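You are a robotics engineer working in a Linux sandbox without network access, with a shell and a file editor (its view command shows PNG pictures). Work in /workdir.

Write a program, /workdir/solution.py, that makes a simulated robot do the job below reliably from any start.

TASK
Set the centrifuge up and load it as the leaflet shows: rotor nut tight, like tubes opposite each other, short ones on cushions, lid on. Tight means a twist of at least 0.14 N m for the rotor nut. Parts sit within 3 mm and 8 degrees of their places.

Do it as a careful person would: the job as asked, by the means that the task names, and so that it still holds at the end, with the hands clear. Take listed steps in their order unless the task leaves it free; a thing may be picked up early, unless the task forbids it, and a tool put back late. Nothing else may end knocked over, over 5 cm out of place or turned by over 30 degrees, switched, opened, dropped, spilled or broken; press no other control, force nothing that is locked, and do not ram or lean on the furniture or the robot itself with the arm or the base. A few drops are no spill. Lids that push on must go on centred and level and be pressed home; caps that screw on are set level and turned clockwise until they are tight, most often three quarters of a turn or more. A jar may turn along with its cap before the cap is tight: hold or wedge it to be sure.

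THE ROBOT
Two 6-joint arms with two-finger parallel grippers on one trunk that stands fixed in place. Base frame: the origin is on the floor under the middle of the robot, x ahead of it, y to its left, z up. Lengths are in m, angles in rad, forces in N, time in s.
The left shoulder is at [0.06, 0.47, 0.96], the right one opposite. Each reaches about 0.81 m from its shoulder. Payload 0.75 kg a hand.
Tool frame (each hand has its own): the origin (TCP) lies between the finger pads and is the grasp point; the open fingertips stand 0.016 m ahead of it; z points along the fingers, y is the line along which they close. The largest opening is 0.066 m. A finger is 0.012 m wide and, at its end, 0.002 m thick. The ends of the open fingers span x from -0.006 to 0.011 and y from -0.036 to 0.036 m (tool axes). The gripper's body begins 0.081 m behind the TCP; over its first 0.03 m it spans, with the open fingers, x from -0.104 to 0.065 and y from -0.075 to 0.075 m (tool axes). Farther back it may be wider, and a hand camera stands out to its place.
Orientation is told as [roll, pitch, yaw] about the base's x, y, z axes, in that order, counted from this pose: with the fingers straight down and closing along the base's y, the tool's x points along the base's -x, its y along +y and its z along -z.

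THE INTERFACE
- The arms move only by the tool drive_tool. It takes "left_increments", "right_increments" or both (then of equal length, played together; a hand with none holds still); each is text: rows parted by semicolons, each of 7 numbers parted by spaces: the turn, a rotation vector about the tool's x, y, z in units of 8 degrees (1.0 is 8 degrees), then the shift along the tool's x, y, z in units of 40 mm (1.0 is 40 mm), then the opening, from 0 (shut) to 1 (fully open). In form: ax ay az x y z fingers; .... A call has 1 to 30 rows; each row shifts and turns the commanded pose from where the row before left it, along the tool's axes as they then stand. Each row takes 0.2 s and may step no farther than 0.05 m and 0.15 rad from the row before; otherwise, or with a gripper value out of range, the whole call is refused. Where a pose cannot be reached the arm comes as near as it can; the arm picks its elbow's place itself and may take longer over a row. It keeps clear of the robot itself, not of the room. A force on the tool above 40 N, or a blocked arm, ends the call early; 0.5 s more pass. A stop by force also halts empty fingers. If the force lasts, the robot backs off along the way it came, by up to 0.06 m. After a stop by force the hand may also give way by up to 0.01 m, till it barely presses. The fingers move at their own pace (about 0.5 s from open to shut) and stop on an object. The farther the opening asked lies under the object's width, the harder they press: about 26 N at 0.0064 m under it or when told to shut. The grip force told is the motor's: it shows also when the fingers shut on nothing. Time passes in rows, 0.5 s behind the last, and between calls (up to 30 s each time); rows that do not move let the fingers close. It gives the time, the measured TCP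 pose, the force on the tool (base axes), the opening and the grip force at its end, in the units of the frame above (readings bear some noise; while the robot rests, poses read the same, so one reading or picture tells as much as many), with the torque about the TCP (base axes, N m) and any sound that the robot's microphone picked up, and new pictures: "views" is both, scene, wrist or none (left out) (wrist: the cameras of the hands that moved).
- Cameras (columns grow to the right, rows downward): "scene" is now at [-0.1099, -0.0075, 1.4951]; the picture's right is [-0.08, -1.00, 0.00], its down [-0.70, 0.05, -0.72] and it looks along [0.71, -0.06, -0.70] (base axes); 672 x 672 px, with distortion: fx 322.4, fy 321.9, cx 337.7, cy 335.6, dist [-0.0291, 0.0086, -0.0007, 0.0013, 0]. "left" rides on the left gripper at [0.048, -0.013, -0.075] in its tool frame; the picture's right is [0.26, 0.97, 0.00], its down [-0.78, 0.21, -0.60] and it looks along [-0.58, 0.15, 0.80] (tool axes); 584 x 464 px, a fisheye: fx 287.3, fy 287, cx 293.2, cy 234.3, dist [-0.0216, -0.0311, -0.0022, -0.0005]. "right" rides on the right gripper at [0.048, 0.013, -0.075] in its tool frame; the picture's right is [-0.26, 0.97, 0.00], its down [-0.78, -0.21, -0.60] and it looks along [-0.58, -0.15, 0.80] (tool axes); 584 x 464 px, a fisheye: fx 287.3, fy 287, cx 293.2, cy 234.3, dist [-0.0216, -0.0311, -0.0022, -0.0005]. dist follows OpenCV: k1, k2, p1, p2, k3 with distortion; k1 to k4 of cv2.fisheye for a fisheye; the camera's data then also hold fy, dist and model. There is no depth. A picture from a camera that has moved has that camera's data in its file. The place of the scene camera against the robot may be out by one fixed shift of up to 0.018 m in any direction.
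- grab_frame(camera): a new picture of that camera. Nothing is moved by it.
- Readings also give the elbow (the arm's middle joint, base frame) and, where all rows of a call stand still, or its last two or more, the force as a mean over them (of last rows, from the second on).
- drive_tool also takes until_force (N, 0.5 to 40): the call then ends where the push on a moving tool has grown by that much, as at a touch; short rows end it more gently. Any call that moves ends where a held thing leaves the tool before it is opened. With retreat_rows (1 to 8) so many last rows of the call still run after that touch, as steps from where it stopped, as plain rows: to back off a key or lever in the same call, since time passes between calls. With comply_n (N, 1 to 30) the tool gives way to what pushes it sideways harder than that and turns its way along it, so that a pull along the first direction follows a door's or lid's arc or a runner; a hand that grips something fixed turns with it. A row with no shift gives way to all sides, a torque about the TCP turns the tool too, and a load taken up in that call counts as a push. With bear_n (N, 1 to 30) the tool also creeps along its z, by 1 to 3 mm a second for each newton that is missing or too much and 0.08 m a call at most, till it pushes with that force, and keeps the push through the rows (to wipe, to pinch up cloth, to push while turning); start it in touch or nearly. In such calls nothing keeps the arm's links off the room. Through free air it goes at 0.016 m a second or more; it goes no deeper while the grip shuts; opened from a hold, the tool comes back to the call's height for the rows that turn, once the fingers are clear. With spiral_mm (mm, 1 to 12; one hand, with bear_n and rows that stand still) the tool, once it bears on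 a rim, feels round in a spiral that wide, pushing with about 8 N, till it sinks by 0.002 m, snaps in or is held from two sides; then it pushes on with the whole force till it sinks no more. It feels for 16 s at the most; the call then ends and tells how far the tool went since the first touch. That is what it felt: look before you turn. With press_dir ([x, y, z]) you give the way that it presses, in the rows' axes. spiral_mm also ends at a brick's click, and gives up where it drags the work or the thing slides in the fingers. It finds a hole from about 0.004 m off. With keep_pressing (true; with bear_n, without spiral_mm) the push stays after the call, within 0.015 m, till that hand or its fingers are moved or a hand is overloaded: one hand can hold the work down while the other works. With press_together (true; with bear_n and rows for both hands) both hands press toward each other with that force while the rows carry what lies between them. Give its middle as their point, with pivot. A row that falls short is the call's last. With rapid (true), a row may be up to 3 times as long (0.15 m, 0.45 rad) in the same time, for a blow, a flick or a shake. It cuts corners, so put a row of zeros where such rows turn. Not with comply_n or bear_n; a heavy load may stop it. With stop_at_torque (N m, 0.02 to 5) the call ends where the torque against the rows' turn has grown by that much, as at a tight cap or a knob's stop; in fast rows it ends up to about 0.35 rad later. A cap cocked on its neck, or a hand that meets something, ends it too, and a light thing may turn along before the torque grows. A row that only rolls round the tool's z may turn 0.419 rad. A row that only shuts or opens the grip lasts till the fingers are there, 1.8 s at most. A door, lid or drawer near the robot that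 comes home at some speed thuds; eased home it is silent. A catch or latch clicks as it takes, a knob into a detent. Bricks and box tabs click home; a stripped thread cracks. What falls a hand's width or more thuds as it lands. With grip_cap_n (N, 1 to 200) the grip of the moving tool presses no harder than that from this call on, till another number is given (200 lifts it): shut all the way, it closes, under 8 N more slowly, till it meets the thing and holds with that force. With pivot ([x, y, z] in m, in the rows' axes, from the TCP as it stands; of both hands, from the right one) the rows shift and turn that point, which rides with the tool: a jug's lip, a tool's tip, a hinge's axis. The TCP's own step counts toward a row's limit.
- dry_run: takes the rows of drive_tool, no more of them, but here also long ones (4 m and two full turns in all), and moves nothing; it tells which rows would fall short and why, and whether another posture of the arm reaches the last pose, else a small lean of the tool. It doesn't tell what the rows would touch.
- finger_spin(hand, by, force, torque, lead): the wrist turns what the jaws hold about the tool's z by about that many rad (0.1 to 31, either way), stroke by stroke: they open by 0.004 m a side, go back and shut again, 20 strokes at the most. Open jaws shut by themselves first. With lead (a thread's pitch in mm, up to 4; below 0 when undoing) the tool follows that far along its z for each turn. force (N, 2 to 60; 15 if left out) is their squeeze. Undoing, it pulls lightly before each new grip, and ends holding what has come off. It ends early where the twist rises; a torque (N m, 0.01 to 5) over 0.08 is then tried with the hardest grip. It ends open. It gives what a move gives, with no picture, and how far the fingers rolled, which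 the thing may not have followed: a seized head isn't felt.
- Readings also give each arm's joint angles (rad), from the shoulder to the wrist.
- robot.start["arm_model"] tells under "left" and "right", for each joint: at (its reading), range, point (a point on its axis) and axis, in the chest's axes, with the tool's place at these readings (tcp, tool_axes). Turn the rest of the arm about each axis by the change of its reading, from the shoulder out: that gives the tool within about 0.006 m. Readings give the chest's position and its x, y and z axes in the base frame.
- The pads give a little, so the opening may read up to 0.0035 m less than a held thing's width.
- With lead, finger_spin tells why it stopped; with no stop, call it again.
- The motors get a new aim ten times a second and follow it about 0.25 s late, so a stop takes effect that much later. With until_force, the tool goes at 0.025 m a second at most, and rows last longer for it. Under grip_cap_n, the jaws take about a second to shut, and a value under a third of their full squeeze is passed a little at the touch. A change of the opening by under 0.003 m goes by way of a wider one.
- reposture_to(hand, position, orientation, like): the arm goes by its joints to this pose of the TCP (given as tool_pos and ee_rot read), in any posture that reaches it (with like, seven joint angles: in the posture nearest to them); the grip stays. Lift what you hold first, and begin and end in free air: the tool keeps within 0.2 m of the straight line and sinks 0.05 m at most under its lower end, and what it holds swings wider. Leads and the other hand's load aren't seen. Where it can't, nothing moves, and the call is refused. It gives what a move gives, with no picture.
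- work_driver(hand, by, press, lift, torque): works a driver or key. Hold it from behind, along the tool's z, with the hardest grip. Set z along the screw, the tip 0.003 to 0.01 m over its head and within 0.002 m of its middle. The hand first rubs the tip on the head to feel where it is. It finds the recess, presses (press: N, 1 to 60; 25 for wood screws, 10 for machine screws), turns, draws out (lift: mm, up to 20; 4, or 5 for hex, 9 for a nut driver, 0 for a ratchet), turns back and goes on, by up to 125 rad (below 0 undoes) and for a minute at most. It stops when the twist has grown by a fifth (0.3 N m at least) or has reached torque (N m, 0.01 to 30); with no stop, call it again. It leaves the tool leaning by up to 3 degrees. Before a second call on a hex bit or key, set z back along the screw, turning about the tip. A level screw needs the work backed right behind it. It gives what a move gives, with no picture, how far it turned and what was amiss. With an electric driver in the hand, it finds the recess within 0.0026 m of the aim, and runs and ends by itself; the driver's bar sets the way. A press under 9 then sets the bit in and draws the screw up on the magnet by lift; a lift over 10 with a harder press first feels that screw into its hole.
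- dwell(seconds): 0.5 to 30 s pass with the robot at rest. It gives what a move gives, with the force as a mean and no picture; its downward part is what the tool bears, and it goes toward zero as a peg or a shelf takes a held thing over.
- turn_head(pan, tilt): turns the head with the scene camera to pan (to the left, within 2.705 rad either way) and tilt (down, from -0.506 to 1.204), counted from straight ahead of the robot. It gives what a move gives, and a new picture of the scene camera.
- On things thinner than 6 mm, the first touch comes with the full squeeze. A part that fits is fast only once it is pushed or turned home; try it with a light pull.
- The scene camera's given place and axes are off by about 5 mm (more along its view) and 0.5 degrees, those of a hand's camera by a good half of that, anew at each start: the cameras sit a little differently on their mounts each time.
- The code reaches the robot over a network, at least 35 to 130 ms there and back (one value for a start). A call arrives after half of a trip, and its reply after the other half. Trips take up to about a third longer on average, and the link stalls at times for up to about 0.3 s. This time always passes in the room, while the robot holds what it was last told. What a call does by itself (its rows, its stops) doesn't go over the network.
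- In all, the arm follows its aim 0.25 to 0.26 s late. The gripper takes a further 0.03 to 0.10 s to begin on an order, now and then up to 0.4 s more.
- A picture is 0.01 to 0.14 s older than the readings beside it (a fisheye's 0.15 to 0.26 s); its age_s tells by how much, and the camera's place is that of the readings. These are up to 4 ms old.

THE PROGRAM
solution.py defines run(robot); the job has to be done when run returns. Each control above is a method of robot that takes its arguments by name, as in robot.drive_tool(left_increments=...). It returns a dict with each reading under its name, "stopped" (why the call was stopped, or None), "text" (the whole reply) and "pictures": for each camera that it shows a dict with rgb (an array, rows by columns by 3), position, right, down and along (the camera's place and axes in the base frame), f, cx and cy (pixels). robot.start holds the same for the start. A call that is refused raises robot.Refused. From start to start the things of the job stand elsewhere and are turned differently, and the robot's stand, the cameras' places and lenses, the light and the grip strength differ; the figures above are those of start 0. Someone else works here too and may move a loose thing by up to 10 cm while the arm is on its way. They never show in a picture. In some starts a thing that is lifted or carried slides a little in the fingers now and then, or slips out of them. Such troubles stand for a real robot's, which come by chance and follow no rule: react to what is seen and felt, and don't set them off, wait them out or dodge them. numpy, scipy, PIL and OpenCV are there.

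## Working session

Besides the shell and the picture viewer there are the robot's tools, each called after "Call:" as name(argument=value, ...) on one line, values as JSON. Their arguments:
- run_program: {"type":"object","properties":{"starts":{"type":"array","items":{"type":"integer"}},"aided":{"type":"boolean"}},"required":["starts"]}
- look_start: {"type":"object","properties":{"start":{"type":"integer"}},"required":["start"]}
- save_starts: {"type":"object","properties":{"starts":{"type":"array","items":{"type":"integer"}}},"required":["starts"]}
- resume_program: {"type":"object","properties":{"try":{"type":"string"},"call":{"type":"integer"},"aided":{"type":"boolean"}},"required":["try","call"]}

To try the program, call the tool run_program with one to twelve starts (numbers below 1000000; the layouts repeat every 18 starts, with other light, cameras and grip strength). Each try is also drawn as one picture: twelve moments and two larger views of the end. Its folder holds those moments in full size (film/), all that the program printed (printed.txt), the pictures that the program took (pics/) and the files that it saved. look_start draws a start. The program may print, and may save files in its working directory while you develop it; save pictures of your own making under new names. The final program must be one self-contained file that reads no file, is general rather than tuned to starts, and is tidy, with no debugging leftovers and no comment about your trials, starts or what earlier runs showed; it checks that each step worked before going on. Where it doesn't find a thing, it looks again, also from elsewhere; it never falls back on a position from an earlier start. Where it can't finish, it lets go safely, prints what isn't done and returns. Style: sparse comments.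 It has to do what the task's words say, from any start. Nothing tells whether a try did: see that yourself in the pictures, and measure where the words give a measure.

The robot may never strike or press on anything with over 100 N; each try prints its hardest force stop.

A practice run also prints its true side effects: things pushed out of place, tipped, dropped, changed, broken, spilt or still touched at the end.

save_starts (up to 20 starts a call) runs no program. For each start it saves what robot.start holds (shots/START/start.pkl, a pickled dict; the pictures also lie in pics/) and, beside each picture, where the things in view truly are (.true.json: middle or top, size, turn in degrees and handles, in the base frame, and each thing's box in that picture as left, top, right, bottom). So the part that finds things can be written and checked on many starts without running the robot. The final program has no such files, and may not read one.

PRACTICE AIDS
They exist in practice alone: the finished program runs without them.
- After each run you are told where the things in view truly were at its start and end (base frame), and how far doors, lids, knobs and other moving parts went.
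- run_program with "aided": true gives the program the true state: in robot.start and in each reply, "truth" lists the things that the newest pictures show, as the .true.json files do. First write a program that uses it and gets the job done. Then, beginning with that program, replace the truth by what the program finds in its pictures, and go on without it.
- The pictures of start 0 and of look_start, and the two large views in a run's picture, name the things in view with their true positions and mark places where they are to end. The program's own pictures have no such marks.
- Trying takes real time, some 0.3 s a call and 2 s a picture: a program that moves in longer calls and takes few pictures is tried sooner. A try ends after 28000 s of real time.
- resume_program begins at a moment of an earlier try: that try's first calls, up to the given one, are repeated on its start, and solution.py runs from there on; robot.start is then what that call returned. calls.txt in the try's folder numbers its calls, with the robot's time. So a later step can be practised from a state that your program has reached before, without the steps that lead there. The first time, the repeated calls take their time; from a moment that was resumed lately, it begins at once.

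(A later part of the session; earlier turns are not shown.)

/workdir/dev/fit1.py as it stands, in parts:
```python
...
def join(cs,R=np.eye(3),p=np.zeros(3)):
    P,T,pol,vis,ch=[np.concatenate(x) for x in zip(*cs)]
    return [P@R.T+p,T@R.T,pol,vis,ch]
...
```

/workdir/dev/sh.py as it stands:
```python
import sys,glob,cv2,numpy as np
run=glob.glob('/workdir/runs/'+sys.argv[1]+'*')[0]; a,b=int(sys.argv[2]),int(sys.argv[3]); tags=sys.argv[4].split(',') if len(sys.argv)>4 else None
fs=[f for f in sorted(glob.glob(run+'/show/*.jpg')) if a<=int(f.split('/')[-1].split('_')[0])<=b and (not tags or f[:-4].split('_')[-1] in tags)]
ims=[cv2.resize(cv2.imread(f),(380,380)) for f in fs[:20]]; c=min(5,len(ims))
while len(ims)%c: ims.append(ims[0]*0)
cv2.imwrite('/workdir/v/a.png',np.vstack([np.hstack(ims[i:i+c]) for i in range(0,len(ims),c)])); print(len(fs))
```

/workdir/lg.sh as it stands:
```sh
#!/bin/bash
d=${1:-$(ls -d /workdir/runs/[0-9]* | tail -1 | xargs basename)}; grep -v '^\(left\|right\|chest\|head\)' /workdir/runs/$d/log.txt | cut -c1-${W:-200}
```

Call:
run_program(starts=[24,20,25], aided=true)

```text
start 24: the program ran to its end; ended at 1860 s after 1242 calls; force stops 5, the hardest at 40 N; side effects: none; picture: runs/029_start24/film.png
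truly, at the start (base frame, m): centrifuge middle [0.407, 0.069, 0.794], turned -89.0 degrees; damper ring middle [0.617, 0.248, 0.745], turned 155.0 degrees; rotor middle [0.443, 0.407, 0.767], turned -173.0 degrees; tube sleeve middle [0.6, 0.521, 0.773], turned -1.0 degrees; yellow-capped tube middle [0.569, -0.154, 0.785], turned -94.0 degrees; tube sleeve middle [0.628, 0.178, 0.773], turned -138.0 degrees; purple-capped tube middle [0.561, -0.274, 0.785], turned -94.0 degrees; tube sleeve middle [0.327, 0.465, 0.777], turned 172.0 degrees; tube cushion middle [0.315, 0.264, 0.754], turned 110.0 degrees; short green-capped tube middle [0.504, -0.401, 0.771], turned -90.0 degrees; tube sleeve middle [0.27, 0.366, 0.773], turned 76.0 degrees; yellow-capped tube middle [0.564, -0.234, 0.785], turned -94.0 degrees; tube sleeve middle [0.267, 0.309, 0.773], turned 91.0 degrees; purple-capped tube middle [0.567, -0.194, 0.785], turned -94.0 degrees; tube sleeve middle [0.643, 0.359, 0.773], turned -51.0 degrees; tube cushion middle [0.437, 0.55, 0.75], turned 106.0 degrees
truly, at the end (base frame, m): centrifuge middle [0.407, 0.069, 0.794], turned -89.0 degrees; rotor middle [0.432, 0.07, 0.815], turned 147.0 degrees; tube sleeve middle [0.489, 0.098, 0.806], turned -29.0 degrees; yellow-capped tube middle [0.429, 0.012, 0.815], turned -110.0 degrees; tube sleeve middle [0.379, 0.105, 0.806], turned -152.0 degrees; purple-capped tube middle [0.48, 0.038, 0.815], turned -79.0 degrees; tube sleeve middle [0.429, 0.006, 0.806], turned 110.0 degrees; short green-capped tube middle [0.479, 0.093, 0.824], turned -52.0 degrees; tube sleeve middle [0.486, 0.035, 0.806], turned 51.0 degrees; yellow-capped tube middle [0.436, 0.127, 0.815], turned -67.0 degrees; tube sleeve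 middle [0.375, 0.041, 0.806], turned -172.0 degrees; purple-capped tube middle [0.384, 0.101, 0.815], turned -89.0 degrees; tube sleeve middle [0.436, 0.133, 0.806], turned -116.0 degrees; short green-capped tube middle [0.386, 0.046, 0.824], turned -54.0 degrees; centrifuge lid middle [0.434, 0.069, 0.864], turned 27.0 degrees; rotor nut middle [0.432, 0.07, 0.841], turned 118.0 degrees
the sleeve would not go in
the sleeve is not where it was
the sleeve is not where it was
the sleeve slipped out of the fingers
the fingers missed the sleeve
the fingers missed the sleeve
no grip was found on the sleeve
the cushion would not go in
the cushion is not where it was

start 20: the program ran to its end; ended at 2217 s after 1640 calls; force stops 1, the hardest at 40 N; side effects: none; picture: runs/029_start20/film.png
truly, at the start (base frame, m): centrifuge middle [0.435, 0.057, 0.794], turned -94.0 degrees; damper ring middle [0.619, 0.264, 0.745], turned 121.0 degrees; rotor middle [0.415, 0.384, 0.767], turned -90.0 degrees; tube sleeve middle [0.696, 0.525, 0.773], turned -141.0 degrees; yellow-capped tube middle [0.563, -0.155, 0.785], turned -90.0 degrees; tube sleeve middle [0.547, 0.354, 0.777], turned -121.0 degrees; purple-capped tube middle [0.563, -0.275, 0.785], turned -90.0 degrees; tube sleeve middle [0.609, 0.512, 0.773], turned -96.0 degrees; tube cushion middle [0.304, 0.31, 0.754], turned -64.0 degrees; short green-capped tube middle [0.74, -0.263, 0.771], turned -4.0 degrees; tube sleeve middle [0.647, 0.029, 0.773], turned 36.0 degrees; yellow-capped tube middle [0.563, -0.235, 0.785], turned -90.0 degrees; tube sleeve middle [0.382, 0.498, 0.773], turned 94.0 degrees; purple-capped tube middle [0.563, -0.195, 0.785], turned -90.0 degrees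; tube sleeve middle [0.269, 0.369, 0.777], turned -142.0 degrees; tube cushion middle [0.594, 0.45, 0.75], turned 143.0 degrees
truly, at the end (base frame, m): centrifuge middle [0.4, 0.059, 0.794], turned -94.0 degrees; rotor middle [0.425, 0.058, 0.815], turned -150.0 degrees; tube sleeve middle [0.37, 0.09, 0.806], turned 166.0 degrees; yellow-capped tube middle [0.425, 0.0, 0.816], turned 16.0 degrees; tube sleeve middle [0.426, 0.122, 0.806], turned -175.0 degrees; purple-capped tube middle [0.475, 0.029, 0.815], turned -72.0 degrees; tube sleeve middle [0.37, 0.026, 0.806], turned -94.0 degrees; short green-capped tube middle [0.38, 0.031, 0.824], turned 41.0 degrees; tube sleeve middle [0.48, 0.026, 0.806], turned -86.0 degrees; yellow-capped tube middle [0.426, 0.115, 0.815], turned -63.0 degrees; tube sleeve middle [0.481, 0.09, 0.806], turned -29.0 degrees; purple-capped tube middle [0.376, 0.087, 0.815], turned -26.0 degrees; tube sleeve middle [0.425, -0.006, 0.806], turned -175.0 degrees; short green-capped tube middle [0.47, 0.084, 0.824], turned 149.0 degrees; centrifuge lid middle [0.427, 0.058, 0.864], turned 27.0 degrees; rotor nut middle [0.425, 0.058, 0.841], turned 82.0 degrees
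the sleeve would not go in
the sleeve is not where it was
the purple tube would not go in
the purple tube would not go in
the purple tube is not where it was
the yellow tube could not be held over its place
the yellow tube is not where it was

start 25: the program ran to its end; ended at 3002 s after 2160 calls; force stops 0; side effects: cf tube0 is still touched; picture: runs/029_start25/film.png
truly, at the start (base frame, m): centrifuge middle [0.418, 0.011, 0.794], turned -92.0 degrees; damper ring middle [0.258, 0.35, 0.745], turned 110.0 degrees; rotor middle [0.44, 0.335, 0.767], turned -90.0 degrees; tube sleeve middle [0.338, 0.477, 0.773], turned -174.0 degrees; yellow-capped tube middle [0.563, -0.205, 0.785], turned -90.0 degrees; tube sleeve middle [0.672, 0.315, 0.773], turned 0.0 degrees; purple-capped tube middle [0.563, -0.325, 0.785], turned -90.0 degrees; tube sleeve middle [0.616, 0.045, 0.773], turned -65.0 degrees; tube cushion middle [0.633, 0.296, 0.75], turned -47.0 degrees; short green-capped tube middle [0.657, -0.074, 0.771], turned -44.0 degrees; tube sleeve middle [0.604, 0.416, 0.773], turned 31.0 degrees; yellow-capped tube middle [0.563, -0.285, 0.785], turned -90.0 degrees; tube sleeve middle [0.417, 0.215, 0.777], turned -115.0 degrees; purple-capped tube middle [0.563, -0.245, 0.785], turned -90.0 degrees; tube sleeve middle [0.563, 0.205, 0.777], turned -90.0 degrees; tube cushion middle [0.647, 0.378, 0.75], turned 141.0 degrees
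truly, at the end (base frame, m): centrifuge middle [0.398, 0.012, 0.794], turned -93.0 degrees; rotor middle [0.422, 0.011, 0.815], turned -155.0 degrees; tube sleeve middle [0.417, -0.053, 0.806], turned 41.0 degrees; yellow-capped tube middle [0.418, -0.012, 1.032], turned 179.0 degrees; tube sleeve middle [0.428, 0.074, 0.806], turned -40.0 degrees; purple-capped tube middle [0.469, -0.022, 0.815], turned 5.0 degrees; tube sleeve middle [0.37, 0.047, 0.806], turned -60.0 degrees; short green-capped tube middle [0.375, -0.012, 0.824], turned -21.0 degrees; tube sleeve middle [0.48, 0.038, 0.806], turned 48.0 degrees; yellow-capped tube middle [0.427, 0.068, 0.815], turned -81.0 degrees; tube sleeve middle [0.475, -0.026, 0.806], turned -155.0 degrees; purple-capped tube middle [0.375, 0.043, 0.815], turned -102.0 degrees; tube sleeve middle [0.365, -0.016, 0.806], turned -61.0 degrees; short green-capped tube middle [0.469, 0.033, 0.824], turned 41.0 degrees; centrifuge lid middle [0.417, -0.27, 0.774], turned -91.0 degrees; rotor nut middle [0.423, 0.011, 0.841], turned -170.0 degrees
the sleeve would not go in
the sleeve is not where it was
the sleeve would not go in
the sleeve is not where it was
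the sleeve would not go in
the sleeve would not go in
the sleeve would not go in
the yellow tube would not go in
the yellow tube is not where it was
the yellow tube is not where it was
the yellow tube is not where it was
the yellow tube is not where it was
the yellow tube is not where it was
the green tube would not go in
the yellow tube would not go in
the yellow tube is not where it was
the yellow tube would not go in
the yellow tube is not where it was
the yellow tube would not go in
the yellow tube could not be held over its place
the yellow tube could not be held over its place
the yellow tube could not be held over its place
the yellow tube could not be held over its place
the yellow tube could not be held over its place
the yellow tube could not be held over its place
the yellow tube could not be held over its place
the yellow tube could not be held over its place
Not done: the tubes the yellow tube could not be held over its place
```

```bash
cd /workdir; for s in 20 24 25; do tail -1 runs/029_start$s/log.txt; done; W=140 ./lg.sh 029_start24 | grep -v "settle\|bearing\| part \|push\|anchor\|gripped\|turned\|proof" | awk '$1>255' | head -190
```

```text
1640 5724 end: 1640 calls 342 pics, 5724 s, 5396 s waiting
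1242 4253 end: 1242 calls 289 pics, 4254 s, 3909 s waiting
2160 8016 end: 2160 calls 452 pics, 8016 s, 7644 s waiting
277  790 align 0.83 [-0.2 -0.1  0.1 -0.1 -0.   0.1]
277  790 nut 0.84 [-0.3  0.6 -0.  -0.1 -0.2  0.9]
277  790 snapshot 791
277  795 options sleeve [0.26 0.37 0.74] [(np.float64(0.1), 'l', 'sleeve', [0.496, 0.032, 0.778])]
279  804 far sleeve left 0.96 0.87 58 [  1.4  -2.2  -0.2 266.2 371.4 740.5] [ 1.9  0.1 -1.4]
279  804   grip 0.1 [ 45.3 169.2   2.   -1.7  -0.   73.3] [0.46 0.04 2.48 0.04 0.65 0.03]
281  808   near 0.73 73 [ 2.8 -3.5  0.6] [ -0.6  -5.   -6.4 269.  367.9 741.2]
285  813   shut 22.0 [ 0.   0.1  0.4  0.2 -0.2 -0.5]
286  817 place sleeve 0.0 [ 0.86  0.51  1.4  -0.15  0.88  0.12]
291  835   slid 0.67 0.68 [ 0.1  0.   0.   0.1  0.  -0.1]
291  835   held 0.67 [72, 51] [ 1.9  5.3  0.2  0.3 -0.1  0.7] to seat [ 0.   5.2 -0.7 -4.6  0.4 80.3]
292  838    lower [-0.   0.   0.1 -1.8  0.3 64.6] [ 4.8 -5.6 -0.4] 0
293  839    lower [-0.1 -0.2 -0.   0.7  1.  61.8] [-3.6  5.1 -0.6] 0
294  841    lower [-0.2 -0.   0.1 -0.1 -0.4 61.7] [-3.3  3.7 -0.9] 0
295  842    lower [ 0.   0.   0.   0.5  0.4 57.3] [-3.5  3.6 -0.9] 0
296  844    lower [-0.1 -0.1 -0.   2.5 -0.8 54.5] [-9.1  6.4  5.4] 2
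297  846    lower [-0.3 -0.6 -0.1  5.6 -2.3 54. ] [-10.    7.1   8.9] 7
298  849    lower [-0.1 -0.1 -0.   2.1 -1.6 44.4] [-4.4  4.2  0.2] 2
299  851    lower [ 0.1  0.2 -0.   1.  -0.3 36.9] [-3.1  3.5  1.2] 0
300  853    lower [ 0.   0.2  0.1  0.6  0.4 29.1] [-2.9  3.1  0.8] 0
301  856    lower [-0.1  0.1  0.   0.2  1.1 22.1] [-3.9  3.4  1.5] 0
302  859    lower [-0.1  0.1  0.   0.1  1.1 14.4] [-3.3  3.7  1.6] 0
303  861    lower [-0.   0.1 -0.1 -0.2  0.8  7.3] [-2.8  3.6  1.2] 0
305  866   slid 0.71 0.71 [-0.7  0.3 -0.  -0.  -0.   0.1]
305  866   held 0.71 [35, 6] [-1.   1.3 -0.  -0.1  0.2 -0.2] to seat [ 0.2  0.8 -2.  -0.6  0.1  9.2]
310  876   after 0.87 [56, 56] [ 0.4  0.1 -0.  -0.2  0.4  2. ] [-0.09 -0.11  1.96]
310  876 snapshot 876
310  879 options sleeve [0.32 0.47 0.74] [(np.float64(0.1), 'l', 'sleeve', [0.426, -0.009, 0.778])]
312  887 far sleeve left 0.93 0.94 61 [ -0.1  -0.   -0.3 319.6 468.8 745.1] [-1.7 -1.3  1.7]
312  888   grip 0.1 [  0.  175.   -0.   -1.7   0.   73.3] [-0.04  0.12  2.34  0.11  0.73  0.  ]
314  892   near 0.76 84 [ 0.3 -1.  -0.8] [ -0.4   0.2  -0.3 319.9 467.8 744.3]
318  896   shut 22.0 [-0.   0.  -0.1 -0.2 -0.1 -1.1]
319  899 place sleeve 0.1 [ 0.67  0.55  1.35  0.55  0.98 -0.52]
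324  915   slid 0.61 0.64 [-0.2 -0.2 -0.   0.   0.  -0.1]
324  915   held 0.61 [69, 49] [-0.3 -0.1 -0.  -0.3  0.3  0.9] to seat [-0.8 -0.3 28.1  3.6 -1.8 79.4]
325  918    lower [ 0.  -0.3 -0.4  1.   1.6 67.5] [ 1.1 -0.4  1.3] 0
326  919    lower [ 0.   0.2  0.2 -1.5 -0.4 60.3] [-5.1  4.7  0.1] 0
327  920    lower [ 0.1 -0.   0.2  0.6  0.2 60.3] [-5.1  4.4  0.2] 0
328  922    lower [ 0.1  0.   0.  -0.3  1.1 59.7] [ 5.4 -4.7 -1. ] 0
329  923    lower [-0.1  0.1 -0.  -1.6 -0.3 58.6] [ 5.8 -4.2 -0.2] 0
330  924    lower [-0.1  0.1 -0.1 -1.1 -1.  58.2] [-4.4  4.1 -0.1] 0
331  926    lower [ 0.3 -0.8  0.   4.4  0.5 56.9] [-2.8  5.1  4.9] 4
332  928    lower [ 0.3 -0.8  0.1  6.8  1.3 56.1] [-5.   6.1  5.5] 8
334  933   slid 0.65 0.61 [ 0.  -0.  -0.   0.   0.   0.1]
334  933   held 0.65 [65, 45] [ 2.8  5.6  0.1 -0.9  0.2  1.5] to seat [-3.5  3.5 30.5  2.  -0.8 55.1]
334  933 blocked 0
337  942   slid 0.62 0.61 [-0. -0.  0.  0.  0. -0.]
337  942   held 0.62 [76, 54] [-0.5  3.7  0.1  0.8 -0.2 -1.3] to seat [-3.3  7.8 31.  -2.9 -1.9 68.8]
338  945    lower [-0.1  0.2  0.5  0.1 -0.2 66.7] [ 5.8 -3.4 -1.4] 0
339  946    lower [-0.  -0.6 -0.1  2.2 -0.7 62.9] [0.3 0.  2.1] 1
340  947    lower [-0.2 -0.  -0.3 -0.9 -1.6 60.4] [-4.5  3.7  0. ] 0
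341  949    lower [ 0.1 -0.   0.1 -0.1  0.8 61. ] [-3.8  4.4 -0.4] 1
342  950    lower [-0.2 -0.1 -0.4  0.9 -0.7 61. ] [ 2.8 -2.1 -0.2] 1
343  951    lower [ 0.1 -0.   0.1  0.3  0.7 61.2] [ 4.1 -4.6  0.8] 1
344  953    lower [-0.  -0.   0.1  0.1 -0.3 57.3] [-3.7  4.8  0.8] 0
345  955    lower [-0.  -0.1  0.1 -0.5 -0.3 51. ] [-3.9  3.3  1.2] 0
346  956    lower [ 0.1  0.1 -0.1 -0.7 -0.  44.4] [-4.8  4.3 -0.3] 0
347  958    lower [ 0.1  0.2 -0.1 -0.6 -0.4 36.9] [-4.2  3.6  0.5] 0
348  959    lower [ 0.1  0.2 -0.1 -0.6 -0.5 30.2] [-4.   3.3  0.6] 0
349  962    lower [ 0.2  0.  -0.  -0.2 -0.2 23.3] [-4.3  3.5  0.7] 0
350  964    lower [ 0.1  0.   0.2 -0.1 -0.1 16.9] [-4.1  3.3  0.7] 0
351  966    lower [ 0.   0.   0.2 -0.2 -0.4 10. ] [-4.8  2.8  2.6] 0
352  968    lower [ 0.  -0.   0.2 -0.1 -0.5  7.1] [-3.5  3.7  1.7] 0
354  973   slid 0.69 0.69 [-0.4 -0.6  0.  -0.   0.1  0.1]
354  973   held 0.69 [36, 12] [-0.5 -2.6  0.  -1.  -0.1  1.2] to seat [ 0.8 -2.4 30.   2.5  1.6  8.4]
359  984   after 0.78 [56, 56] [ 0.2 -0.1 30.  -0.5 -0.1  0.2] [-0.64 -0.02  0.21]
359  984 snapshot 985
359  988 options sleeve [0.26 0.31 0.74] [(np.float64(0.2), 'l', 'sleeve', [0.495, 0.113, 0.778])]
361  997 far sleeve left 0.94 0.89 63 [ -0.3   0.6  -0.  260.6 312.6 739.9] [ 1.2  1.6 -0.2]
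361  998   grip 0.2 [ 67.1 162.    2.9  -1.7   0.   73.3] [ 0.63  0.13  2.36  0.11  0.71 -0.11]
363 1002   near 0.87 83 [ 0.3 -0.8  1.7] [ -0.2  -0.2   0.1 261.  311.8 741.5]
367 1006   shut 21.9 [ 0.2 -0.3  0.1 -0.8  0.3 -1. ]
368 1010 place sleeve 0.1 [ 0.93  0.73  1.02 -0.35  1.4   1.08]
368 1011 no watcher
372 1028   held 0.79 [68] [-0.7  1.5 -0.1 -0.1 -0.   0.8] to seat [ 0.6  0.4 13.8  1.4 -2.5 82.7]
373 1030    lower [ 0.4  0.1  0.2 -1.3  0.8 63.7] [ 4.8 -8.   0. ] 0
374 1031    lower [ 0.2  0.1  0.1 -0.4  0.9 59.9] [ 5.1 -7.5 -0.6] 0
375 1032    lower [-0.1 -0.1 -0.1  0.3  0.1 58.7] [ 2.6 -3.5 -0.4] 0
376 1035    lower [-0.2 -0.   0.  -0.  -0.3 57.4] [-0.9 -0.1  1.5] 2
377 1037    lower [-0.2  0.1 -0.2 -0.1 -0.3 56.5] [-5.3  3.7  4.5] 6
378 1040    lower [-0.8  0.4 -0.4 -2.8 -2.3 54.9] [-2.6 -4.7  8.3] 9
379 1042   slid 0.73 0.77 [ 0.   0.6 -0.   0.2 -0.  -0.4]
379 1042   held 0.73 [60] [-0.1  3.6 -0.   1.1 -0.2 -1.8] to seat [ 2.1  2.8 15.8 -6.1  1.1 57.1]
379 1042 blocked 0
381 1050   slid 0.66 0.70 [-0.   0.1 -0.  -0.3 -0.   0.5]
381 1050   held 0.66 [71] [-1.1 -0.1 -0.  -0.1  0.1  0.1] to seat [ 2.2  2.6 14.4 -8.3  1.7 67.2]
382 1052    lower [-0.  -0.1 -0.4  0.4  0.4 66.4] [ 5.5 -7.1 -0.2] 0
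383 1053    lower [-0.3  0.2  0.2  1.8 -1.  62.9] [ 0.1 -0.7  1.2] 1
384 1054    lower [-0.3 -0.   0.3  1.2 -1.  62.4] [-4.3  5.9 -1. ] 2
385 1056    lower [-0.  -0.1  0.3  0.7 -0.4 61.7] [-4.6  5.7 -0.3] 2
386 1057    lower [-0.1 -0.   0.  -0.2 -0.3 62. ] [ 2.7 -1.8 -0.4] 3
387 1058    lower [ 0.   0.  -0.1 -0.7  1.  59.1] [-1.8  1.3  0.5] 1
388 1061    lower [ 0.2 -0.1 -0.1  2.3 -0.1 59.9] [-5.2  5.6 -0.4] 2
389 1063    lower [-0.1  0.   0.1 -1.2 -0.5 59.4] [ 5.7 -7.  -0.7] 1
390 1065    lower [-0.1  0.1 -0.  -1.1 -0.3 59.6] [ 3.9 -4.2 -0.8] 1
391 1069    lower [-0.1  0.  -0.1 -0.6 -0.1 59.4] [-0.5 -0.1 -1.2] 1
392 1071    lower [-0.2  0.1 -0.   0.2 -1.  58.6] [-1.1 -1.7  4. ] 4
393 1073    lower [-0.1  0.1 -0.   0.1 -0.5 58.7] [-4.2  4.9  0.4] 4
394 1075    lower [-0.1  0.1  0.1  0.  -0.7 58.3] [-2.9 -1.1  4.5] 7
396 1095 TEXT left None ['the left tool went since the first touch: [0.0083, 0.0024, 0.0045]'] [-6.7  2.4  6. ]
398 1101    lower [-1.3  0.8  0.1  6.4 -8.7 58.4] [-1.  -1.1  1.2] 0
399 1104    lower [-1.1  0.   0.1  5.  -7.6 57.8] [-5.4  6.7  3.9] 4
400 1106    lower [-0.6  0.   0.1  4.3 -7.2 57.4] [-6.5  5.1  7. ] 9
401 1108   slid 0.73 0.72 [-0.  -0.1 -0.  -0.  -0.   0. ]
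401 1108   held 0.73 [71] [ 1.1  0.6  0.   0.1 -0.  -0.9] to seat [-0.4  0.7 17.   6.3 -4.  59.9]
401 1108 blocked 1
403 1115   slid 0.59 0.53 [-1.   2.8  0.1  0.7  0.1 -0.8]
403 1115   held 0.59 [73] [-0.1  2.6 -0.   0.9 -0.  -1.2] to seat [ 1.7  3.1 16.5 -1.1 -1.7 65.5]
404 1118    lower [ 0.4  0.2  0.  -1.5  0.7 65.5] [ 4.9 -7.  -1.4] 0
405 1120    lower [ 0.  -0.1 -0.1 -0.4  0.5 60.1] [ 3.3 -6.8  0.8] 0
406 1123    lower [ 0.  -0.2 -0.1  0.1  0.7 60. ] [-3.9  4.6 -0.3] 0
407 1126    lower [-0.1 -0.1  0.   1.1 -0.4 60.7] [-3.9  5.  -0.2] 1
408 1128    lower [ 0.1  0.1  0.2  0.7 -0.3 61.3] [-0.6  1.1 -1.9] 1
409 1129    lower [-0.4 -0.1  0.2  1.1 -1.9 59.6] [-1.7 -3.3  6.5] 3
410 1133    lower [-0.3  0.1  0.1  0.1 -1.  59.6] [-0.8  1.5  2.3] 3
411 1135    lower [ 0.2  0.2  0.1 -0.8  0.7 60.3] [-4.8  5.1  0.7] 4
412 1139    lower [ 0.1  0.  -0.1  0.4  0.4 60.7] [ 0.5 -1.8  0.5] 4
413 1142    lower [-0.3 -0.1 -0.2 -0.  -0.7 59.1] [-2.2 -2.6  7.4] 6
414 1146    lower [-0.5 -0.  -0.1 -0.5 -1.7 58.9] [-2.7 -2.9 10.7] 9
415 1148   slid 0.68 0.63 [ 0.   0.1 -0.  -0.3  0.   0.4]
415 1148   held 0.68 [73] [-0.2  2.9  0.   0.4  0.  -0.3] to seat [ 1.7  1.7 15.4 -2.9  1.  60.8]
415 1148 blocked 2
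417 1156   slid 0.61 0.75 [-0.6 -8.4  0.  -2.5  0.2  2.4]
417 1156   held 0.75 [69] [-0.1 -7.  -0.  -1.7  0.1  1.6] to seat [-2.3 -3.8 15.3  5.3 -3.3 68.1]
418 1158    lower [-0.6  0.   0.3  2.6 -2.  70. ] [-4.2  6.6 -0.1] 0
419 1159    lower [-0.2 -0.   0.1  0.9 -0.7 65. ] [-4.   4.4 -0.3] 0
420 1161    lower [-0.3  0.1  0.2  1.2 -1.6 61.4] [-0.4 -1.2  1.4] 0
421 1162    lower [ 0.5 -0.1 -0.4 -0.6  2.7 60.1] [-2.7  3.5  1.1] 0
422 1163    lower [-0.1  0.   0.1  1.4 -1.  60.8] [-4.1  3.5 -0.4] 1
423 1165    lower [ 0.1 -0.   0.1 -0.   0.5 60.1] [ 3.3 -3.5  0.4] 0
424 1166    lower [-0.3 -0.   0.2  1.1 -1.4 57.6] [-1.9  0.4  3.1] 1
425 1169    lower [-0.5  0.   0.1  0.5 -2.5 57.3] [-4.5  0.8  9. ] 6
426 1171    lower [-0.7  0.3 -0.2 -0.4 -4.6 57. ] [-10.    6.5   8.7] 10
428 1198 TEXT left stopped in row 1 (left hand): it sank and bears again, or is held from two sides; the commanded pose is now the measured 
430 1203    lower [ -1.4   0.2  -1.  -11.9  -3.1  53. ] [-3.8  3.9 -1.4] 0
431 1204    lower [-0.5  0.4 -0.2 -9.3 -2.5 51.5] [-7.2  4.   2.4] 3
432 1208    lower [-0.4  0.3  0.  -9.1 -3.8 51.3] [-7.5  1.6  7.6] 8
433 1210   slid 0.68 0.63 [-0.6 -4.7 -0.1 -1.1 -0.   0.9]
433 1211   held 0.68 [54] [-6.5  0.3 -0.2 -0.2  0.3 -4. ] to seat [ 5.9 -3.7 16.8 -4.6  2.1 57.7]
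433 1211 blocked 3
435 1218   slid 0.65 0.67 [-0.2  0.1 -0.  -0.4  0.   0.8]
435 1218   held 0.65 [63] [ 0.3 -4.7  0.1 -0.4 -0.2 -0.5] to seat [ 3.3 -6.7 16.8 -3.5  1.  66.5]
436 1221    lower [ 0.3 -0.2  0.1  0.2  0.  64.5] [ 5.4 -6.8 -0.5] 0
437 1222    lower [-0.1  0.   0.2  0.6 -0.8 62.1] [-0.9  0.8  0.6] 0
438 1223    lower [-0.2  0.1 -0.1  0.3 -1.1 61.6] [ 0.2 -1.2  0.4] 1
439 1224    lower [ 0.1 -0.2 -0.1 -0.3  0.7 61.3] [ 3.6 -4.  -0.4] 1
440 1225    lower [-0.4  0.1  0.1  1.6 -2.7 63.7] [-3.1  2.9 -2. ] 3
441 1226    lower [-0.2 -0.1 -0.   0.1  0.6 58.5] [ 1.5 -1.9  0.4] 0
442 1227    lower [-0.4 -0.1 -0.  -0.2 -0.6 57.1] [-6.5  5.4  2.8] 4
443 1230    lower [-0.5  0.3  0.3 -0.6 -2.2 57.2] [-9.3  6.8  6.4] 9
444 1232   slid 0.69 0.68 [-0.1 -0.1 -0.  -0.1  0.   0.2]
444 1232   held 0.69 [66] [-1.4  1.2 -0.2  0.3  0.   0.1] to seat [ 2.1  0.1 16.7 -1.1  1.5 58.4]
444 1232 blocked 4
446 1238   held 0.80 [65] [ 0.4 -0.2  0.  -0.1  0.2  0.1] to seat [ 1.8  0.3 16.6 -3.2  1.6 68.8]
447 1240    lower [ 0.4  0.1  0.1  0.7  0.4 65.8] [ 4.9 -6.1 -0.7] 0
448 1241    lower [-0.1 -0.1  0.2  1.2 -0.3 62. ] [-1.7  1.8  0.2] 0
449 1243    lower [-0.   0.1 -0.  -0.4  0.4 62.2] [-2.2  2.4 -0.2] 0
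450 1243    lower [-0.4 -0.1 -0.1  1.  -1.3 61.8] [-2.2  2.4  1.1] 1
451 1244    lower [-0.2 -0.1 -0.1 -0.4 -0.5 62.9] [-3.3  4.7 -0.6] 2
452 1245    lower [-0.4  0.1  0.1  0.7 -1.9 61.8] [-0.6  0.   1.7] 3
453 1246    lower [-0.1  0.   0.1  0.3 -0.6 61.3] [-2.8  4.   0. ] 2
454 1247    lower [ 0.  -0.1  0.   0.7 -0.1 58.3] [ 0.1 -2.1  4.3] 3
455 1250    lower [-0.3 -0.   0.   0.5 -1.6 57.4] [-3.6 -0.1  6.6] 7
456 1253    lower [-0.6  0.   0.1  0.2 -3.4 57.4] [-10.8   6.2   7.1] 12
458 1301 TEXT left None ['the left tool went since the first touch: [-0.0055, 0.0017, -0.0072]'] [-5.5 -2.4  7.7]
460 1307    lower [-2.2  0.8 -2.6 -6.1 -3.2 54.1] [ 2.2 -3.7  3.4] 0
461 1311    lower [-0.5  0.2  0.3 -4.  -3.6 53.7] [-9.5  5.5  5.9] 5
462 1314    lower [-0.6  0.1 -0.2 -3.7 -4.8 53.7] [-11.   6.   7.] 9
463 1316   slid 0.47 0.44 [-1.5  4.3 -0.  -2.5 -0.   3.8]
463 1316   held 0.47 [57] [-5.8  7.2 -0.3 -1.1  1.5  3.3] to seat [ 8.9  2.2 14.6 -4.2  4.5 51.4]
463 1316 blocked 5
465 1322   slid 0.66 0.57 [-0.7  1.3 -0.1 -2.2 -0.2  3.4]
465 1322   held 0.66 [64] [-0.9 -5.8  0.2 -1.1  0.4  2. ] to seat [ 6.5 -2.4 15.  -2.7  1.5 64.2]
466 1325 TROUBLE the sleeve would not go in
467 1327 place sleeve 0.0 [0.05 0.52 1.62 0.44 1.   0.07]
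470 1337   slid 0.50 0.79 [  0.4  -6.6   0.4   5.1  -0.9 -11.1]
470 1337   held 0.79 [33] [ -0.2 -17.9   0.7   1.   -0.6  -6.3] to seat [ -4.8 -18.2  63.1  18.2   7.2  32.8]
471 1342 place sleeve 0.1 [0.03 0.74 1.3  0.45 1.41 0.09]
474 1350   held 0.79 [33] [ 0.4 -0.2  0.2  0.4 -0.1 -0.7] to seat [-0.6 -0.4 60.3  2.9  1.7 23.1]
475 1352    lower [-0.1 -0.2 -0.1  1.6 -0.4  8.9] [2.9 0.2 1.1] 0
476 1353    lower [-0.4  0.  -0.2 -1.2 -0.7  3.2] [1.5 0.3 1.3] 0
477 1354    lower [-0.2  0.   0.1 -0.5  0.3  2.9] [-6.  -1.   0.5] 0
478 1355    lower [ 0.1  0.2  0.1 -0.4  0.8 -1.5] [-6.1  0.9  1. ] 0
479 1357    lower [-0.2 -0.  -0.   0.1 -0.8 -2.9] [ 1.   3.  14.8] 3
480 1358    lower [-0.3  0.  -0.   0.2 -1.2 -3. ] [-7.1  1.3 13.2] 8
481 1359   held 0.76 [33] [ 0.4  0.3  0.2 -0.4 -0.1  0.6] to seat [-0.7  0.2 60.   1.5 -1.2 -3.4]
484 1367 options sleeve [0.47 0.38 0.74] [(np.float64(0.1), 'l', 'sleeve', [0.495, 0.113, 0.778])]
486 1375 far sleeve left 0.00 0.00 60 [  0.    0.   60.  465.5 387.5 744. ] [-4.5  7.5  0. ]
486 1375 TROUBLE the sleeve is not where it was
492 1393 hunted sleeve 3 [-36.1  83.1  37.  500.3 359.6 753.6] (np.float64(0.5502243171075876), np.float64(0.8220338983050848))
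```

```bash
cd /workdir && python3 dev/sh.py 029_start24 286 404 held; for s in 20 24 25; do grep -c "no watcher" runs/029_start$s/log.txt; done
```

```text
17
2
7
7
```

View /workdir/v/a.png

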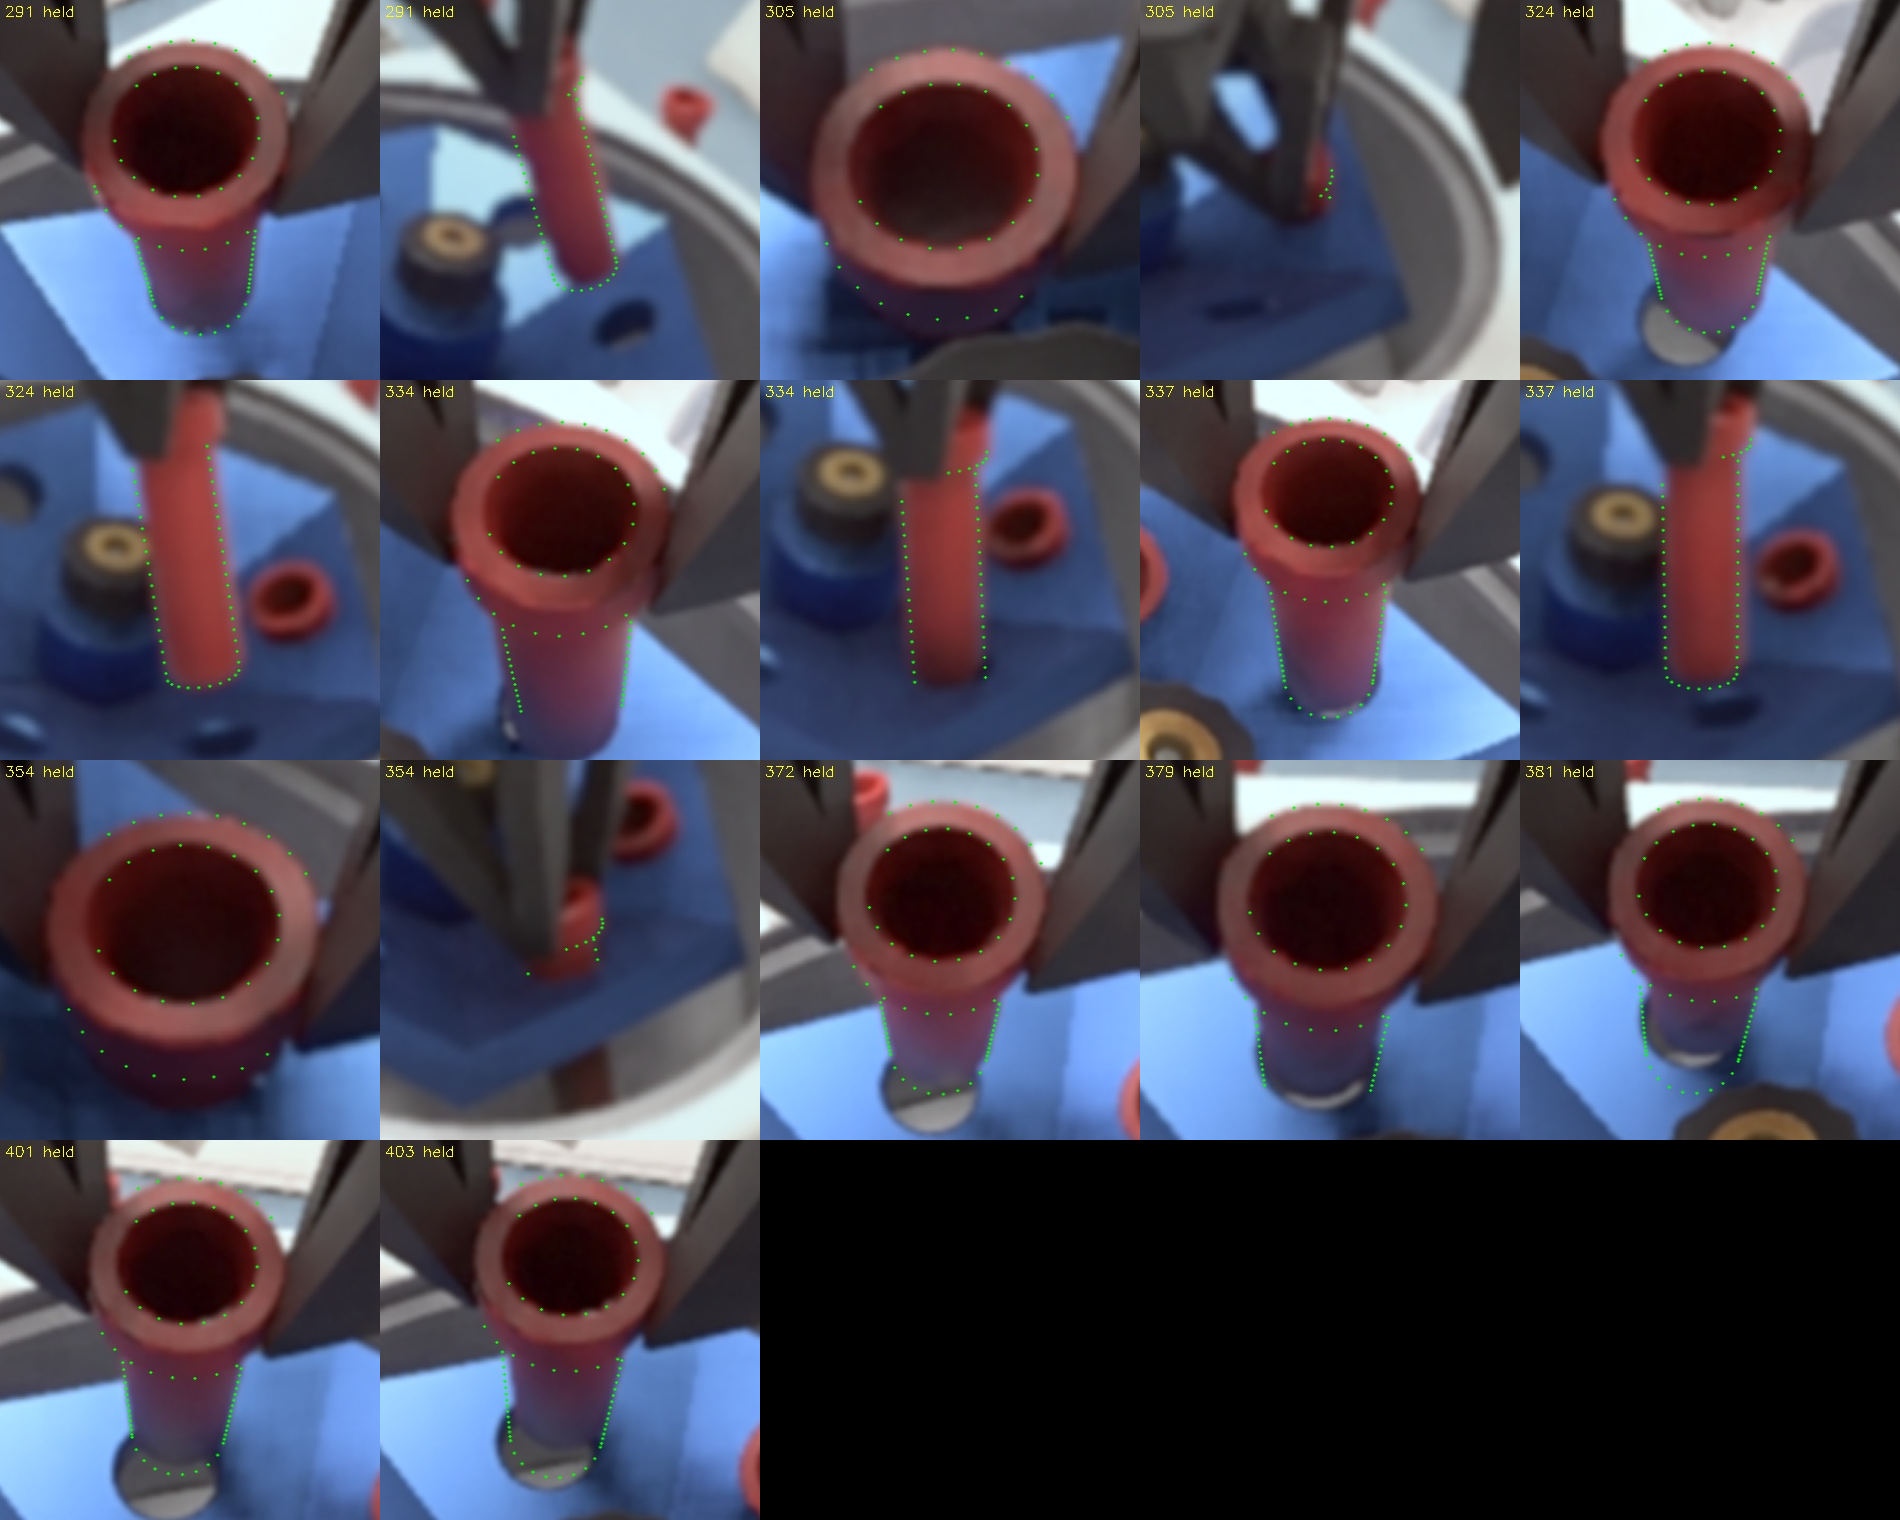

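```bash
cd /workdir && cat > dev/st.py <<'EOF'
import sys,glob,re
for run in sorted(glob.glob('/workdir/runs/'+sys.argv[1]+'*')):
    out=[];cur=None
    for l in open(run+'/log.txt'):
        w=l.split()
        if len(w)<3 or not w[0].isdigit(): continue
        n,t,tag=int(w[0]),int(w[1]),w[2]
        if tag=='options': cur=dict(n=n,t=t,k=w[3][:3],b=0,tilt='',w='',arm='',tr=[]); out.append(cur)
        if cur is None: continue
        if tag=='far': cur['arm']='L' if 'left' in l else 'R'
        if tag=='grip': 
            v=[float(x) for x in re.findall(r'-?\d+\.?\d*',l.split('[')[1])]
            from scipy.spatial.transform import Rotation as Ro; import numpy as np
            z=Ro.from_rotvec(np.radians(v[:3])).as_matrix()[:,2]; cur['tilt']=round(np.degrees(np.arctan2(-z[0],-z[2])))
        if tag=='no': cur['w']='nw'
        if tag=='blocked': cur['b']+=1
        if tag=='TROUBLE': cur['tr'].append(''.join(x[0] for x in w[5:]))
    print(run[-11:],' '.join('%s%s@%d/%s%s%s%s'%(c['k'],c['arm'],c['n'],c['tilt'],c['w'],'*'*c['b'],'!'+','.join(c['tr'][:3]) if c['tr'] else '') for c in out))
EOF
python3 dev/st.py 029
```

```text
029_start20 damL@152/20 rotL@194/5 rotL@233/5 sleL@372/-5 sleL@404/-5*** sleL@484/10******!wngi sleL@613/0nw***** sleL@729/10***** sleL@848/!inwiw sleL@852/20** sleL@918/25* cusL@964/0 cusL@996/0 yelR@1022/10 purR@1059/30nw******!twngi greR@1182/25 purR@1213/30*********!twngi purR@1376/30 purR@1407/!tinwiw purR@1415/30*** yelR@1500/50!tcnbhoip yelR@1530/!tinwiw greR@1534/45 yelR@1566/-90 lidR@1598/25
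029_start24 damL@57/20 rotL@96/0 rotL@133/0 sleL@277/-5 sleL@310/-5* sleL@359/-5nw******!wngi sleL@484/!inwiw sleL@492/5nw sleL@524/15nw* sleL@564/25* sleL@610/75!inwiw sleL@622/50nw*!sootf sleL@680/-70!mts sleR@692/75!mts sleR@771/80!wfots sleR@777/60*** cusL@850/0nw******!wngi cusL@933/!inwiw cusL@939/0 cusL@966/75nw greR@994/10 yelR@1025/10 purR@1060/30 purR@1091/25nw* yelR@1136/50 greR@1167/50 lidR@1202/25
029_start25 damL@83/-5 rotL@118/10 rotL@153/15 sleL@296/0 sleL@327/0*** sleL@410/10nw******!wngi sleL@531/!inwiw sleL@537/10nw******!wngi sleL@656/!inwiw sleL@662/10nw******!wngi sleL@776/10nw******!wngi sleL@909/10nw sleL@937/15*** sleL@1021/25******!wngi sleL@1144/25* sleL@1192/45 cusL@1224/5* cusL@1263/10* yelR@1300/0 purR@1335/15nw purR@1369/20* greR@1434/25 yelR@1464/35nw******!twngi yelR@1582/!tinwiw yelR@1586/55!tinwiw yelR@1594/!tinwiw yelR@1598/!tinwiw yelR@1602/!tinwiw greR@1606/45******!twngi greR@1739/35* yelR@1793/55******!twngi yelR@1924/!tinwiw yelR@1928/55******!twngi yelR@2043/!tinwiw yelR@2047/70******!twngi,tcnbhoip,tcnbhoip
```

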